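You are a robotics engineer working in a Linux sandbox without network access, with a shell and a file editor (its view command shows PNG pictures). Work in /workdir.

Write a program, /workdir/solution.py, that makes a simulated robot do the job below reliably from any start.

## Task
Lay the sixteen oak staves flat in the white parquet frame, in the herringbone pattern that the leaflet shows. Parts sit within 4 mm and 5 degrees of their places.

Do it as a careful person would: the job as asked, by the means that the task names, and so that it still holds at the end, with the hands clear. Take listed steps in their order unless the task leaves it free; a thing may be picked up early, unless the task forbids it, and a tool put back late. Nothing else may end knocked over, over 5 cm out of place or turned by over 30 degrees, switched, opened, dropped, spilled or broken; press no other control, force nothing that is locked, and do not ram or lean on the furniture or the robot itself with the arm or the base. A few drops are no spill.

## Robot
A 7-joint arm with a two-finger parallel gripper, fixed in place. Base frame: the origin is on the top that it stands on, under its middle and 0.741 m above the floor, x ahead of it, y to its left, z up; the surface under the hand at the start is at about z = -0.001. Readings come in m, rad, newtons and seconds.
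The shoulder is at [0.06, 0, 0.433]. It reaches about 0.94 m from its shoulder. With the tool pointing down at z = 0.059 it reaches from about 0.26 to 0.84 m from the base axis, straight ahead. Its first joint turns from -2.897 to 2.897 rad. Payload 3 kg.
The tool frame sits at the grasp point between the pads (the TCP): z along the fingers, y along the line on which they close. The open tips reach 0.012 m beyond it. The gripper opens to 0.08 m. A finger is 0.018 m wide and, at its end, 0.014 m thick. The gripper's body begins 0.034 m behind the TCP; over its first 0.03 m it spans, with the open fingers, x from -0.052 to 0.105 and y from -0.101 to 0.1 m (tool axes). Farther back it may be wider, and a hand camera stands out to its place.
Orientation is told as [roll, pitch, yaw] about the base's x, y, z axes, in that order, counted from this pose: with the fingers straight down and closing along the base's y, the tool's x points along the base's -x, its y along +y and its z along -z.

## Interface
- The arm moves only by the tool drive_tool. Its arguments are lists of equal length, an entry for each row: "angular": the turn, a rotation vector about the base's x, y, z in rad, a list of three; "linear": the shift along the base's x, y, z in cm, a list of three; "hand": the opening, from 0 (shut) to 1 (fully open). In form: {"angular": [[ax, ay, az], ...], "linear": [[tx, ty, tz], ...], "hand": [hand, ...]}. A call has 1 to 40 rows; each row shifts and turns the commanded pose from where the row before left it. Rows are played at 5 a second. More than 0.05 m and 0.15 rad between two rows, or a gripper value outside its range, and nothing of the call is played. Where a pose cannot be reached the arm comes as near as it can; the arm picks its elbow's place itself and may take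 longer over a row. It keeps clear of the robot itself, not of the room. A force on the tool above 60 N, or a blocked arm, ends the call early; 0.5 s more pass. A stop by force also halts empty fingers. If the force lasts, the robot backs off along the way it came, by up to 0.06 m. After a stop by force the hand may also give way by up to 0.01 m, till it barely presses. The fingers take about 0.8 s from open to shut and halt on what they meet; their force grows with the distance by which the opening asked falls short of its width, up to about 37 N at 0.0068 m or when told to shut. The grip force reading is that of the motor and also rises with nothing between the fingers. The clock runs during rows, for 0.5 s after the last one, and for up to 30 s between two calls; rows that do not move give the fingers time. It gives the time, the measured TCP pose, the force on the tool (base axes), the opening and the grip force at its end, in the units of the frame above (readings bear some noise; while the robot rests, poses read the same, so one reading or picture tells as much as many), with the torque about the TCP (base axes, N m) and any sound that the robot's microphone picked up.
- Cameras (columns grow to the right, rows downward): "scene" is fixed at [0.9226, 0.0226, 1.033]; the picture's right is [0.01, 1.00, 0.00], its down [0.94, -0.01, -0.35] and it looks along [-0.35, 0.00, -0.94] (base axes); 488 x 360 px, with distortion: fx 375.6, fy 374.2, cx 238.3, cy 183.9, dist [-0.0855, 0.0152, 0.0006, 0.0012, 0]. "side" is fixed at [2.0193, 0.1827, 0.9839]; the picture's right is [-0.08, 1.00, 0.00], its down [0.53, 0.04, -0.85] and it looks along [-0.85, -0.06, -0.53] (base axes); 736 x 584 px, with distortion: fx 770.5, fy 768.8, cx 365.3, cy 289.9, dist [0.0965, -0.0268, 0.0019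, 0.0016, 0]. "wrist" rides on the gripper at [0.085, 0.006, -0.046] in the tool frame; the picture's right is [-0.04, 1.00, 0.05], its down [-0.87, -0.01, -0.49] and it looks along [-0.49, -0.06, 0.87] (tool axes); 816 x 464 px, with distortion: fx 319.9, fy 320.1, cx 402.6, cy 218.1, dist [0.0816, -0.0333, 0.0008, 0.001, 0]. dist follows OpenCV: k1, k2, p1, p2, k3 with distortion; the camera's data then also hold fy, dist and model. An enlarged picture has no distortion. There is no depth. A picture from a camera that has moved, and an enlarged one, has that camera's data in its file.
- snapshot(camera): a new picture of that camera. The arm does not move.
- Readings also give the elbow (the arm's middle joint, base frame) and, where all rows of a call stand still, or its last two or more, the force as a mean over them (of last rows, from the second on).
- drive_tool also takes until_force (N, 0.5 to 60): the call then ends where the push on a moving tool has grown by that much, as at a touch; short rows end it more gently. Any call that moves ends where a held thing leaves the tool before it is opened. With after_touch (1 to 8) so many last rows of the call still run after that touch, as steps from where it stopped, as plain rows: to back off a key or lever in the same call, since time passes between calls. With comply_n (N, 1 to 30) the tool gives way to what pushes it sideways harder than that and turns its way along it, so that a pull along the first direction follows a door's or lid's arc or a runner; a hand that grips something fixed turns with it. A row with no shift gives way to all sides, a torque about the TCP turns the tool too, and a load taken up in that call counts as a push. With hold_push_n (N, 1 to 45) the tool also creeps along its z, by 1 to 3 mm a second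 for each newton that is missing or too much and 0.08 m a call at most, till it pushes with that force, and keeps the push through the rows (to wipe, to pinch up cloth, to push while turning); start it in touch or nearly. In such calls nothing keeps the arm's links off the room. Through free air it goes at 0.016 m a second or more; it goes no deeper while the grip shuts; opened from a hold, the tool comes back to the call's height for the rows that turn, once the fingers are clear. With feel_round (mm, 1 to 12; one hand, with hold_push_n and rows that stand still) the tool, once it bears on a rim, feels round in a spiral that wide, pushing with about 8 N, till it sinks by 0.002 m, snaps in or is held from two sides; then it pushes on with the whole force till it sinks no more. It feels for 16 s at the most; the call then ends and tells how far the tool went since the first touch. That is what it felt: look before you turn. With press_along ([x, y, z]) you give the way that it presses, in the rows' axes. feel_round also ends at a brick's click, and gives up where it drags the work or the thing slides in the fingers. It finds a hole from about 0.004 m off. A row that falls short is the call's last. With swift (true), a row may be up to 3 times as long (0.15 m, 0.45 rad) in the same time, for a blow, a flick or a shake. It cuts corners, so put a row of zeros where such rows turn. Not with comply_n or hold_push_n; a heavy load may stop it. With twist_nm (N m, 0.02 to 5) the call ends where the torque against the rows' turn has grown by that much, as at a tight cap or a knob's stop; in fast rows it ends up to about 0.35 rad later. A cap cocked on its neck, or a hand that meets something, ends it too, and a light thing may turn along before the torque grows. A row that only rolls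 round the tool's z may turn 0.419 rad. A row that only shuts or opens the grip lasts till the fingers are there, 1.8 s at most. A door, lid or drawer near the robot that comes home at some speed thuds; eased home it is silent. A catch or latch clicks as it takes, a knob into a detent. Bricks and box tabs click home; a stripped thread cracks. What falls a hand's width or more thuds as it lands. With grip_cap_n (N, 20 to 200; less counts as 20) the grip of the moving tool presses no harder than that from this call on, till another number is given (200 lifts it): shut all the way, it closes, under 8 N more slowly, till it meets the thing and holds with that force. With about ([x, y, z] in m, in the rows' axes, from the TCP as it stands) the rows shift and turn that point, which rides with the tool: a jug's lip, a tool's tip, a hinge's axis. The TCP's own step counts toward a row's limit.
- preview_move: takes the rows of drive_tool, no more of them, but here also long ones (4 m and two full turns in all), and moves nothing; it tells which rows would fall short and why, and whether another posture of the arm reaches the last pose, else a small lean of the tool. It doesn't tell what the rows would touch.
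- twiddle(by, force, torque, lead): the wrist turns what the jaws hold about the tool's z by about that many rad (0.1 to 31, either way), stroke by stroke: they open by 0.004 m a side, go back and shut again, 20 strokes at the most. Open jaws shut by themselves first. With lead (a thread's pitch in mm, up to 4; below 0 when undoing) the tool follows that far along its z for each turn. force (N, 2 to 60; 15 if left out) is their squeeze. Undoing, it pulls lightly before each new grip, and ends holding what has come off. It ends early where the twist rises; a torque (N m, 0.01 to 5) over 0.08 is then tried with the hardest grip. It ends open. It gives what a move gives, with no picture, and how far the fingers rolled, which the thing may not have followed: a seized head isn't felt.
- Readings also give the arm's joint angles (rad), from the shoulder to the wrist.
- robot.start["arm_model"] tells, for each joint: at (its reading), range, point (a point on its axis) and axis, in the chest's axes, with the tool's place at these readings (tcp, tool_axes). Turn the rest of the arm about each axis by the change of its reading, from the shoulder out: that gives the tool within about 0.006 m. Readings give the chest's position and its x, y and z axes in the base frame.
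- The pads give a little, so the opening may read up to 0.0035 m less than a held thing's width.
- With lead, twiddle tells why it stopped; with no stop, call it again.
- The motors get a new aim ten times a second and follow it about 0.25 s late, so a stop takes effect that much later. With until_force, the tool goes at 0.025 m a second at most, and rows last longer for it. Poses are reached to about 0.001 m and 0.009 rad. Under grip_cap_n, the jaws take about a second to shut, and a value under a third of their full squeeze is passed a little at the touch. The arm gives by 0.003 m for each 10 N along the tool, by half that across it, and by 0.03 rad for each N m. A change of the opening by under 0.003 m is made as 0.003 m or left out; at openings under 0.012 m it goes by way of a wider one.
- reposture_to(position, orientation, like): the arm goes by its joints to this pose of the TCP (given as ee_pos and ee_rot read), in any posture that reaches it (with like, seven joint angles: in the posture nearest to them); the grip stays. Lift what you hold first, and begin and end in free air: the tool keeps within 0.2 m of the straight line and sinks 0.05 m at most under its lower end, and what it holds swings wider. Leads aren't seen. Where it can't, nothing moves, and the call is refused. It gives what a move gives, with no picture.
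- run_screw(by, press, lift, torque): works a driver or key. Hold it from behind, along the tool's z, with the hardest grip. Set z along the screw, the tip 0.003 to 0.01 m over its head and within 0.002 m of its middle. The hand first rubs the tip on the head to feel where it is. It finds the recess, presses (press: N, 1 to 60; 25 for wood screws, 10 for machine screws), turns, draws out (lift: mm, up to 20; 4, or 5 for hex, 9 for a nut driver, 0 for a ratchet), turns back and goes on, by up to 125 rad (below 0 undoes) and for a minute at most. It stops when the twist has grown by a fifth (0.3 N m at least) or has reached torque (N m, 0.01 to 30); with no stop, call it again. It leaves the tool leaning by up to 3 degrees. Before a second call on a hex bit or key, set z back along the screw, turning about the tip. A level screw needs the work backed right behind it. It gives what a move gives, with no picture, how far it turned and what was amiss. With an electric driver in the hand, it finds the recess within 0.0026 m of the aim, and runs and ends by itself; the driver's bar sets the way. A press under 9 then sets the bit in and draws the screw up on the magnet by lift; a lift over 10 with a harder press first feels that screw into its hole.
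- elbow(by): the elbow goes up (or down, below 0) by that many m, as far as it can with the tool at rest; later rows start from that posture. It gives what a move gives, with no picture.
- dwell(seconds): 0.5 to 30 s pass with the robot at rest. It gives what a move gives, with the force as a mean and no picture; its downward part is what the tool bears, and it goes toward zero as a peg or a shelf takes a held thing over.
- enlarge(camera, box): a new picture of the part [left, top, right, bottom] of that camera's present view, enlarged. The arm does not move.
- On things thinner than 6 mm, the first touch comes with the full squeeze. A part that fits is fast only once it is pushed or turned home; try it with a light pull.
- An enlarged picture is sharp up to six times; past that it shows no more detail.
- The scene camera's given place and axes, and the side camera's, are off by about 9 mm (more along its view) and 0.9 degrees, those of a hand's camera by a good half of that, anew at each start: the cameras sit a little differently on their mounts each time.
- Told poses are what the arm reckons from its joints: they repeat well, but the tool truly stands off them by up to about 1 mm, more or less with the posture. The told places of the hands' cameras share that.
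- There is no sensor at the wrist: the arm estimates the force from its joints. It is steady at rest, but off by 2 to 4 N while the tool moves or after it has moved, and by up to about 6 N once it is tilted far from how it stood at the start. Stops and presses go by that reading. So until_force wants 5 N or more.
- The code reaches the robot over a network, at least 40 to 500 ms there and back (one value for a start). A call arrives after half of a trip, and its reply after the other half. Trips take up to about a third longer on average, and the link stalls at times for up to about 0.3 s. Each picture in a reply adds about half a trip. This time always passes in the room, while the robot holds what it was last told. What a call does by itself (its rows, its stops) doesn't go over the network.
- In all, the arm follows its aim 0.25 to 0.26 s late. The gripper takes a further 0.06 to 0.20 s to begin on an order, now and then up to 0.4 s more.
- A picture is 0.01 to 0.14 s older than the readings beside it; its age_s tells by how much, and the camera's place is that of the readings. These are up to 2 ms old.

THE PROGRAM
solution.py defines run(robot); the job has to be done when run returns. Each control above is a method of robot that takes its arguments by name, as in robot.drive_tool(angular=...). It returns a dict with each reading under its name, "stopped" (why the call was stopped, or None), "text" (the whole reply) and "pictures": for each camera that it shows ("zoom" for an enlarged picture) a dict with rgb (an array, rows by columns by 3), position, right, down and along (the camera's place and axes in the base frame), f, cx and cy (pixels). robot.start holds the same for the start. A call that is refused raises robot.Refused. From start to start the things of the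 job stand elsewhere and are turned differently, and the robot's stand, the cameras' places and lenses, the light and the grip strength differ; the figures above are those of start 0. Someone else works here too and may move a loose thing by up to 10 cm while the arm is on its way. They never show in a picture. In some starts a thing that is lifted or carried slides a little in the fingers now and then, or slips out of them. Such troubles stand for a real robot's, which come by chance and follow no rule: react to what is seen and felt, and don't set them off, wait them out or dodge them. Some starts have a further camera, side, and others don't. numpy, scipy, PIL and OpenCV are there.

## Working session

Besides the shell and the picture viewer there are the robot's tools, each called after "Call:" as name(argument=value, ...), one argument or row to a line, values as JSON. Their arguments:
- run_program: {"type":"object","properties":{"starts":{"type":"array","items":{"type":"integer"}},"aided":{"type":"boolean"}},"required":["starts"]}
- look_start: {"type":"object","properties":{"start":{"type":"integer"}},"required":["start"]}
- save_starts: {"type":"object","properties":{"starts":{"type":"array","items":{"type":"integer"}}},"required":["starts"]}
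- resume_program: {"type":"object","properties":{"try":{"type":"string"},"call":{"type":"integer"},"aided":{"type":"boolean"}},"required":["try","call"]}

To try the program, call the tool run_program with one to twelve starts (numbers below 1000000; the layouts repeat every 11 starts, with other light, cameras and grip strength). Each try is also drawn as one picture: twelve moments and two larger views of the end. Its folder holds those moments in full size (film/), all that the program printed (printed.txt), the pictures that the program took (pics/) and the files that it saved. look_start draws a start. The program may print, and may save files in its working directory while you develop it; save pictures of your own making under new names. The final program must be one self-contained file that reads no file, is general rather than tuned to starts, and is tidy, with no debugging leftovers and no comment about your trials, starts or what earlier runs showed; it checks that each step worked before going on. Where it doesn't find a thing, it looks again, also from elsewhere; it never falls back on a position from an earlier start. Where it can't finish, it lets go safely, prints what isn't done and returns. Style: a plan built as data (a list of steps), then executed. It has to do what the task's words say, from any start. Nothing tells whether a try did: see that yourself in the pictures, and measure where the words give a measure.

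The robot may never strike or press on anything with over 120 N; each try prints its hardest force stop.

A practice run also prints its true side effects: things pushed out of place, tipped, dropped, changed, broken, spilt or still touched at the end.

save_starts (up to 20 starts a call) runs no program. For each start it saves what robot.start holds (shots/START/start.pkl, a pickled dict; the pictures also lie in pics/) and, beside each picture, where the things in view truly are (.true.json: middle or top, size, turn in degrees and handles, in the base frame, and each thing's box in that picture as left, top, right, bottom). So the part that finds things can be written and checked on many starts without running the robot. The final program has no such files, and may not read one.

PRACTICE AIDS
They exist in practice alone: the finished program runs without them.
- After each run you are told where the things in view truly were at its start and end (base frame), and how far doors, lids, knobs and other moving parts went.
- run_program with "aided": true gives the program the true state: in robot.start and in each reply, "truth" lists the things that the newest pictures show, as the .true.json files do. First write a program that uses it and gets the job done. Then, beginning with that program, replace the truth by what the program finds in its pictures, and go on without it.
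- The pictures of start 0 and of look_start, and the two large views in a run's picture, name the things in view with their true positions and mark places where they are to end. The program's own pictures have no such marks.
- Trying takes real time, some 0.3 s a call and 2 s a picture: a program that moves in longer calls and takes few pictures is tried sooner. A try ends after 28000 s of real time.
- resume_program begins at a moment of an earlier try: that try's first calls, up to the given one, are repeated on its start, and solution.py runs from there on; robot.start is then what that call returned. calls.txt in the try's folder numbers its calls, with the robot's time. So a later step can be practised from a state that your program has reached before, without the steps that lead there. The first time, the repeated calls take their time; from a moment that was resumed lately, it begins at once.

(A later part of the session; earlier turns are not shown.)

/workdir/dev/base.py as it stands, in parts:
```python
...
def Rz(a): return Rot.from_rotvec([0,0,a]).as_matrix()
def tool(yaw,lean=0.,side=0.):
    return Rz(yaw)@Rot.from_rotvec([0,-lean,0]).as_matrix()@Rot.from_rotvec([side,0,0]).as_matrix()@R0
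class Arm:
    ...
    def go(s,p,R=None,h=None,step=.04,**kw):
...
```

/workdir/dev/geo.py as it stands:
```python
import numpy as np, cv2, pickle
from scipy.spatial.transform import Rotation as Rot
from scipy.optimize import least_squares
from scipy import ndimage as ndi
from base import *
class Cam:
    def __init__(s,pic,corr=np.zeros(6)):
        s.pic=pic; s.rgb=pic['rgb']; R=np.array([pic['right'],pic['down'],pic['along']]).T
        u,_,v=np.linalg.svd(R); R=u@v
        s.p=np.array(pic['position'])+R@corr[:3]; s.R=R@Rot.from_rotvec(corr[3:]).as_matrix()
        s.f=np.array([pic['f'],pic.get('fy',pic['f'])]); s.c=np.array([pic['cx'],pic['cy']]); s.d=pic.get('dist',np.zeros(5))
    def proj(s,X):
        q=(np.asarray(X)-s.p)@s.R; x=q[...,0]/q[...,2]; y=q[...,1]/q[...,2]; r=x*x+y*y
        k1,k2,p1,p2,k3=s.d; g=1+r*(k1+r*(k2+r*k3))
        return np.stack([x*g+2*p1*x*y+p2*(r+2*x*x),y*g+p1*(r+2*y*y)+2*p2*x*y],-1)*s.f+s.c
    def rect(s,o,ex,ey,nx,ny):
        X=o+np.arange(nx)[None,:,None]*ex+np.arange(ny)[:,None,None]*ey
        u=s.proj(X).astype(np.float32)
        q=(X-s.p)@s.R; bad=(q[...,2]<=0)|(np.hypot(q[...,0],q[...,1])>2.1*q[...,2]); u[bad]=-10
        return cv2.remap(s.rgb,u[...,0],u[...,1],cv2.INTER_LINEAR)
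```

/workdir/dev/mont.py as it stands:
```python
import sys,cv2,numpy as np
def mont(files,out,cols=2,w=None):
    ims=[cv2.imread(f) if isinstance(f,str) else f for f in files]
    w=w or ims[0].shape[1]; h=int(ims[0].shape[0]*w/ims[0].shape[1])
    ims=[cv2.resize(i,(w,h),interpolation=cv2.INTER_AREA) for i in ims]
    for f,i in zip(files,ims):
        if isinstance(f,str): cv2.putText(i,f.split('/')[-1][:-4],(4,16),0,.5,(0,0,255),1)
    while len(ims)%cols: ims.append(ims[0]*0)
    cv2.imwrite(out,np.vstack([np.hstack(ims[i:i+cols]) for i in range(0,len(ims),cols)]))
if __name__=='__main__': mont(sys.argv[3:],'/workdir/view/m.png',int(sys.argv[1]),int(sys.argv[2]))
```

```bash
cd /workdir
cd dev && cat > m3.py <<'EOF'
from geo import *
import glob
from mont import mont
ims=[]
for s in (11,1,2,3,4,5,6,7,8,9,10):
    L=pickle.load(open(glob.glob(f'/workdir/runs/00[67]_start{s}/log.pkl')[0],'rb')); fr=L[-1][0]; F=Rz(np.radians(fr['yaw'])); c=np.array(fr['centre']); c[2]=fr['foot_top_z'][1]
    k=.002
    a=Cam(L[1]['pic']).rect(c+F@[-.7,.4,0],F@[k,0,0],F@[0,-k,0],350,340); b=Cam(L[3]['pic']).rect(c+F@[0,.4,0],F@[k,0,0],F@[0,-k,0],290,340)
    im=np.hstack([a,b])[:,:,::-1].copy(); cv2.putText(im,str(s),(5,25),0,1,(0,0,255),2); ims.append(im)
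mont(ims,'/workdir/view/m.png',3)
EOF
python3 m3.py
```

```text
(no output)
```

View /workdir/view/m.png

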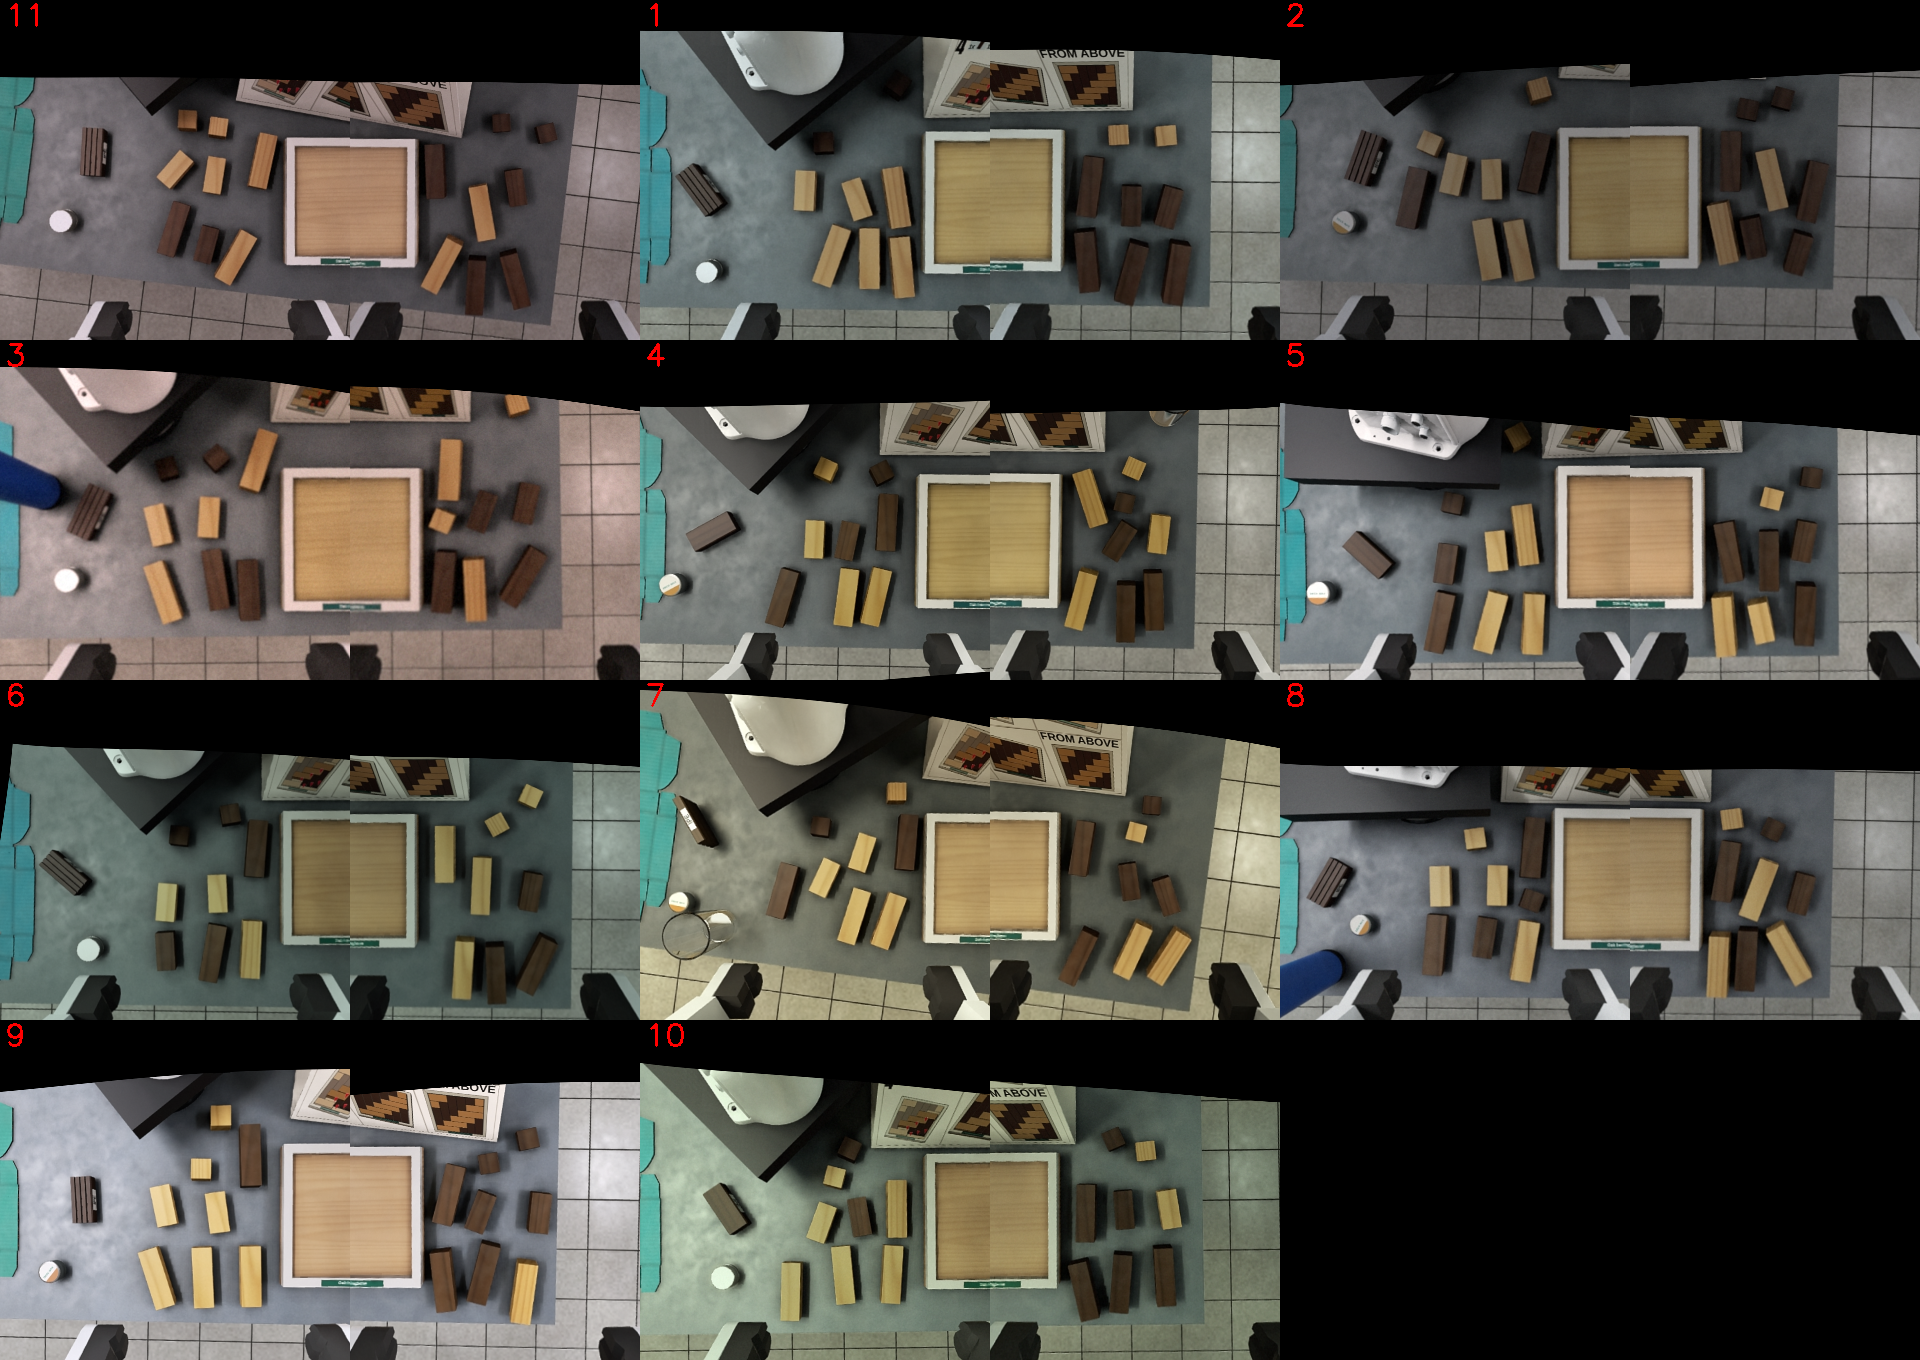

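```bash
cd /workdir && cat dev/base.py > solution.py; cat >> solution.py <<'EOF'
import re,sys
def run(robot):
    sys.stdout=open('out.txt','w',buffering=1)
    a=Arm(robot)
    def probe(name,p0,R,p1):
        w=Rot.from_matrix(R@a.R.T).as_rotvec(); p0=np.array(p0); p1=np.array(p1)
        r=robot.preview_move(angular=[list(w),[0,0,0],[0,0,0]],linear=[[0,0,0],list((p0-a.p)*100),list((p1-p0)*100)],hand=[0,0,0])
        m=re.search(r'short by ([\d.]+)',r['text']); d=(p1-p0)/np.linalg.norm(p1-p0)
        print(name,np.round(p1-d*float(m.group(1)),3) if m else '',r['text'][17:])
    a.go([.4,-.15,.2],tool(1.57),h=0); a.go(a.p,tool(3.0))
    for z in (-.03,-.01,.034,.06,.07,.08,.1,.12): probe('box',[.33,.18,z],tool(np.pi),[.1,.18,z])
    for y in (0,-.05,-.1,-.14,-.16): probe('box',[.33,y,.034],tool(np.pi),[.1,y,.034])
    for y in (0,-.05,.14): probe('box lean.4',[.33,y,.034],tool(np.pi,.4),[.1,y,.034])
    probe('top',[.1,.19,.2],tool(np.pi,.4),[.1,.19,.05])
    a.go(a.p,tool(1.57))
    probe('end',[.36,.18,.034],tool(np.pi/2),[.1,.18,.034])
    probe('side box',[.056,-.33,.034],tool(np.pi/2,.1),[.056,-.1,.034])
    a.go(a.p,tool(0))
    for z in (.0,.034,.05,.06,.07): probe('cam',[.36,.18,z],tool(0),[.1,.18,z])
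    for l in (.6,.8,1.,1.2):
        for y in (0,-.05,.14): probe('cam lean %.1f'%l,[.33,y,.034],tool(0,-l),[.1,y,.034])
    probe('under',[.33,0,.03],tool(0,-1.5),[.05,0,.03])
    probe('column',[.33,0,.15],tool(0,-1.5),[.05,0,.15])
    probe('column',[.33,0,.25],tool(0,-1.5),[.05,0,.25])
    t=min(robot.start['truth'],key=lambda t:np.hypot(t['centre'][0]-.357,t['centre'][1]+.177))
    p=np.array(t['centre']); top=t['foot_top_z'][1]; ya=np.radians(t['yaw'])-np.pi/2
    def where():
        r=robot.snapshot(camera='wrist'); t=min(r['truth'],key=lambda t:np.hypot(t['centre'][0]-a.p[0],t['centre'][1]-a.p[1])); print(t)
    a.go([p[0],p[1],top+.03],tool(ya)); a.go(a.p-[0,0,.025],until_force=6)
    a.go(a.p+[-.02,-.03,-.002],step=.006); print(a.last['text']); where()
    a.go(a.p,tool(ya+.5)); where()
    a.go(a.p+[-.02,-.03,0],step=.006,hold_push_n=6); print(a.last['text']); where()
    a.go(a.p+[0,0,.05]); where()
EOF
```

```text
(no output)
```

Call:
run_program(
  starts=[1],
  aided=true,
)

```text
start 1: the program ran to its end; ended at 34 s after 53 calls; force stops 0; side effects: none; picture: runs/008_start1/film.png
truly, at the start (base frame, m): parquet frame middle [0.475, 0.141, 0.01], turned 51.0 degrees; short pale stave middle [0.3, -0.068, 0.009], turned 160.0 degrees; square pale stave middle [0.532, 0.417, 0.009], turned 144.0 degrees; long dark stave middle [0.69, 0.211, 0.009], turned 147.0 degrees; long dark stave middle [0.763, 0.266, 0.009], turned 126.0 degrees; long dark stave middle [0.82, 0.335, 0.009], turned 133.0 degrees; short dark stave middle [0.658, 0.349, 0.009], turned 140.0 degrees; square dark stave middle [0.171, 0.139, 0.009], turned 106.0 degrees; square pale stave middle [0.592, 0.49, 0.009], turned 147.0 degrees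; short pale stave middle [0.223, -0.139, 0.009], turned 139.0 degrees; long pale stave middle [0.461, -0.082, 0.009], turned 147.0 degrees; long pale stave middle [0.408, -0.122, 0.009], turned 141.0 degrees; long pale stave middle [0.357, -0.177, 0.009], turned 122.0 degrees; long pale stave middle [0.346, -0.005, 0.009], turned 150.0 degrees; square dark stave middle [0.17, -0.05, 0.009], turned 144.0 degrees; short dark stave middle [0.707, 0.406, 0.009], turned 126.0 degrees
truly, at the end (base frame, m): parquet frame middle [0.475, 0.141, 0.01], turned 51.0 degrees; short pale stave middle [0.3, -0.068, 0.009], turned 160.0 degrees; square pale stave middle [0.532, 0.417, 0.009], turned 144.0 degrees; long dark stave middle [0.69, 0.211, 0.009], turned 147.0 degrees; long dark stave middle [0.763, 0.266, 0.009], turned 126.0 degrees; long dark stave middle [0.82, 0.335, 0.009], turned 133.0 degrees; short dark stave middle [0.658, 0.349, 0.009], turned 140.0 degrees; square dark stave middle [0.171, 0.139, 0.009], turned 106.0 degrees; square pale stave middle [0.592, 0.49, 0.009], turned 147.0 degrees; short pale stave middle [0.223, -0.139, 0.009], turned 139.0 degrees; long pale stave middle [0.461, -0.082, 0.009], turned 147.0 degrees; long pale stave middle [0.408, -0.122, 0.009], turned 141.0 degrees; long pale stave middle [0.317, -0.236, 0.009], turned 145.0 degrees; long pale stave middle [0.346, -0.005, 0.009], turned 150.0 degrees; square dark stave middle [0.17, -0.05, 0.009], turned 144.0 degrees; short dark stave middle [0.707, 0.406, 0.009], turned 126.0 degrees
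```

```bash
cd /workdir && grep -vE '^(chest|elbow|joint|time|grasp|wrist|stopped|finger)' runs/008_start1/out.txt | sed 's/the arm would meet the robot.s body/BODY/; s/no clear posture reaches the last pose from here//; s/the force on the tool changed.*got//' | cut -c1-200
```

```text
go [ 0.4  -0.15  0.2 ] err [-0.3 -0.2  0.5] [ 0.005 -0.004  0.006] None [0.4, -0.9, 0.4] 0.0 [-0.333, 0.014, -0.08, 2.817, 0.026, 0.311, -2.014]
go [ 0.4  -0.15  0.2 ] err [0.2 0.3 0.5] [-0.003  0.     0.002] None [0.5, 0.6, 0.8] 0.0 [-0.351, 0.016, -0.065, 2.815, -0.007, 0.309, -3.409]
box [ 0.192  0.18  -0.03 ]  row 3 (row 3: BODY; short by 0.092 m and 0.0 rad; )
box [ 0.201  0.18  -0.01 ]  row 3 (row 3: BODY; short by 0.101 m and 0.0 rad; )
box [0.201 0.18  0.034]  row 3 (row 3: BODY; short by 0.101 m and 0.0 rad; )
box [0.17 0.18 0.06]  row 3 (row 3: joint 4, 6 at its end (1 is at the shoulder); short by 0.07 m and 0.0 rad; )
box [0.17 0.18 0.07]  row 3 (row 3: joint 4, 6 at its end (1 is at the shoulder); short by 0.07 m and 0.0 rad; )
box [0.17 0.18 0.08]  row 3 (row 3: joint 4, 6 at its end (1 is at the shoulder); short by 0.07 m and 0.0 rad; )
box [0.17 0.18 0.1 ]  row 3 (row 3: joint 4, 6 at its end (1 is at the shoulder); short by 0.07 m and 0.0 rad; )
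box [0.143 0.18  0.12 ]  row 3 (row 3: BODY; short by 0.043 m and 0.0 rad; )
box [0.212 0.    0.034]  row 3 (row 3: BODY; short by 0.112 m and 0.0 rad; )
box [ 0.201 -0.05   0.034]  row 3 (row 3: BODY; short by 0.101 m and 0.0 rad; )
box [ 0.201 -0.1    0.034]  row 3 (row 3: BODY; short by 0.101 m and 0.0 rad; )
box [ 0.201 -0.14   0.034]  row 3 (row 3: BODY; short by 0.101 m and 0.0 rad; )
box [ 0.17  -0.16   0.034]  row 3 (row 3: BODY; short by 0.07 m and 0.0 rad; )
box lean.4 [0.182 0.    0.034]  row 3 (row 3: BODY; short by 0.082 m and 0.0 rad; )
box lean.4 [ 0.183 -0.05   0.034]  row 3 (row 3: BODY; short by 0.083 m and 0.0 rad; )
box lean.4 [0.179 0.14  0.034]  row 3 (row 3: BODY; short by 0.079 m and 0.0 rad; )
top [0.1   0.19  0.283]  row 2, 3 (row 2: joint 4, 7 at its end (1 is at the shoulder); short by 0.233 m and 0.0 rad; )
go [ 0.4  -0.15  0.2 ] err [0.1 0.  0.1] [-0.    -0.002  0.001] None [0.6, -0.3, 1.0] 0.0 [-0.319, 0.016, -0.094, 2.817, 0.007, 0.307, -1.99]
end [0.25  0.18  0.034]  row 3 (row 3: BODY; short by 0.15 m and 0.0 rad; )
side box [ 0.056 -0.181  0.034]  row 3 (row 3: BODY; short by 0.081 m and 0.0 rad; )
go [ 0.4  -0.15  0.2 ] err [0.1 0.  0.5] [-0.003 -0.002 -0.002] None [0.7, -1.2, 0.4] 0.0 [-0.283, 0.014, -0.131, 2.817, -0.003, 0.307, -0.41]
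cam [0.257 0.18  0.   ]  row 3 (row 3: BODY; short by 0.157 m and 0.0 rad; )
cam [0.256 0.18  0.034]  row 3 (row 3: BODY; short by 0.156 m and 0.0 rad; )
cam [0.245 0.18  0.05 ]  row 3 (row 3: BODY; short by 0.145 m and 0.0 rad; )
cam [0.166 0.18  0.06 ]  row 3 (row 3: joint 4, 6 at its end (1 is at the shoulder); short by 0.066 m and 0.017 rad; )
cam [0.173 0.18  0.07 ]  row 3 (row 3: joint 4, 6 at its end (1 is at the shoulder); short by 0.073 m and 0.0 rad; )
cam lean 0.6 [0.212 0.    0.034]  row 3 (row 3: BODY; short by 0.112 m and 0.0 rad; )
cam lean 0.6 [ 0.202 -0.05   0.034]  row 3 (row 3: BODY; short by 0.102 m and 0.0 rad; )
cam lean 0.6 [0.142 0.14  0.034]  row 3 (row 3: BODY; short by 0.042 m and 0.0 rad; )
cam lean 0.8 [0.189 0.    0.034]  row 3 (row 3: BODY; short by 0.089 m and 0.0 rad; )
cam lean 0.8 [ 0.179 -0.05   0.034]  row 3 (row 3: BODY; short by 0.079 m and 0.0 rad; )
cam lean 0.8 [0.135 0.14  0.034]  row 3 (row 3: BODY; short by 0.035 m and 0.0 rad; )
cam lean 1.0 [0.169 0.    0.034]  row 3 (row 3: BODY; short by 0.069 m and 0.0 rad; )
cam lean 1.0 [ 0.158 -0.05   0.034]  row 3 (row 3: BODY; short by 0.058 m and 0.0 rad; )
cam lean 1.0 [0.127 0.14  0.034]  row 3 (row 3: BODY; short by 0.027 m and 0.0 rad; ; it does with the tool turned by [-0.192, 0.367, 0.314] rad about the base axes)
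cam lean 1.2 [0.147 0.    0.034]  row 3 (row 3: BODY; short by 0.047 m and 0.0 rad; )
cam lean 1.2 [ 0.136 -0.05   0.034]  row 3 (row 3: BODY; short by 0.036 m and 0.0 rad; )
cam lean 1.2 [0.116 0.14  0.034]  row 3 (row 3: BODY; short by 0.016 m and 0.0 rad; ; it does with the tool turned by [-0.07, 0.192, 0.175] rad about the base axes)
under [0.127 0.    0.03 ]  row 3 (row 3: BODY; short by 0.077 m and 0.0 rad; )
column [0.175 0.    0.15 ]  row 3 (row 3: BODY; short by 0.125 m and 0.0 rad; )
column [0.142 0.    0.25 ]  row 3 (row 3: BODY; short by 0.092 m and 0.0 rad; )
go [ 0.357 -0.177  0.05 ] err [-0.5  0.4  0.5] [ 0.002 -0.003  0.   ] None [-0.5, -0.7, 0.6] 0.0 [-0.543, 0.59, -0.007, 2.731, -0.044, -0.182, -1.063]
go [ 0.357 -0.177  0.025] err [-0.2  0.3  7.6] [ 0.003 -0.001  0.   ] stopped in row 1:  [-0.2, 0.1, 2.3] 0.0 [-0.538, 0.66, -0.012, 2.698, -0.047, -0.216, -1.059]
ee_pos: [0.3568, -0.1767, 0.0326]
ee_rot: [0.002, -0.003, 0.559]
ft_force: [-0.2, 0.1, 2.3]
go [ 0.3368 -0.2067  0.0306] err [ 0.  -0.5  1.8] [-0.002 -0.001 -0.   ] None [0.8, -0.1, 6.4] 0.0 [-0.632, 0.66, -0.033, 2.697, -0.106, -0.216, -1.114]
ee_pos: [0.3368, -0.2072, 0.0324]
ee_rot: [0.0, -0.003, 0.559]
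ft_force: [0.8, -0.1, 6.4]
{'name': 'long pale stave', 'centre': [0.338, -0.206, 0.009], 'size': [0.12, 0.04, 0.022], 'yaw': 122.0, 'tilt': 0, 'foot_top_z': [-0.002, 0.02]}
go [ 0.3368 -0.2067  0.0306] err [ 0.  -0.4  1.8] [-0.001 -0.002  0.   ] None [-1.0, 1.2, 6.1] 0.0 [-0.592, 0.665, -0.119, 2.684, -0.346, -0.218, -1.407]
{'name': 'long pale stave', 'centre': [0.338, -0.206, 0.009], 'size': [0.12, 0.04, 0.022], 'yaw': 145.0, 'tilt': 0, 'foot_top_z': [-0.002, 0.02]}
go [ 0.3168 -0.2367  0.0306] err [ 0.1 -0.1  1.8] [-0.001 -0.002 -0.001] None [0.7, -0.2, 6.6] 0.0 [-0.693, 0.667, -0.133, 2.67, -0.405, -0.209, -1.457]
ee_pos: [0.3169, -0.2368, 0.0324]
ee_rot: [-0.002, 0.0, 1.058]
ft_force: [0.7, -0.2, 6.6]
{'name': 'long pale stave', 'centre': [0.318, -0.236, 0.009], 'size': [0.12, 0.04, 0.022], 'yaw': 145.0, 'tilt': 0, 'foot_top_z': [-0.002, 0.02]}
go [ 0.3168 -0.2367  0.0806] err [-1.7  0.7 -0.1] [-0.003 -0.001 -0.003] None [1.5, -0.4, 0.3] 0.0 [-0.756, 0.473, -0.091, 2.756, -0.442, -0.096, -1.454]
{'name': 'long pale stave', 'centre': [0.317, -0.236, 0.009], 'size': [0.12, 0.04, 0.022], 'yaw': 145.0, 'tilt': 0, 'foot_top_z': [-0.002, 0.02]}
```

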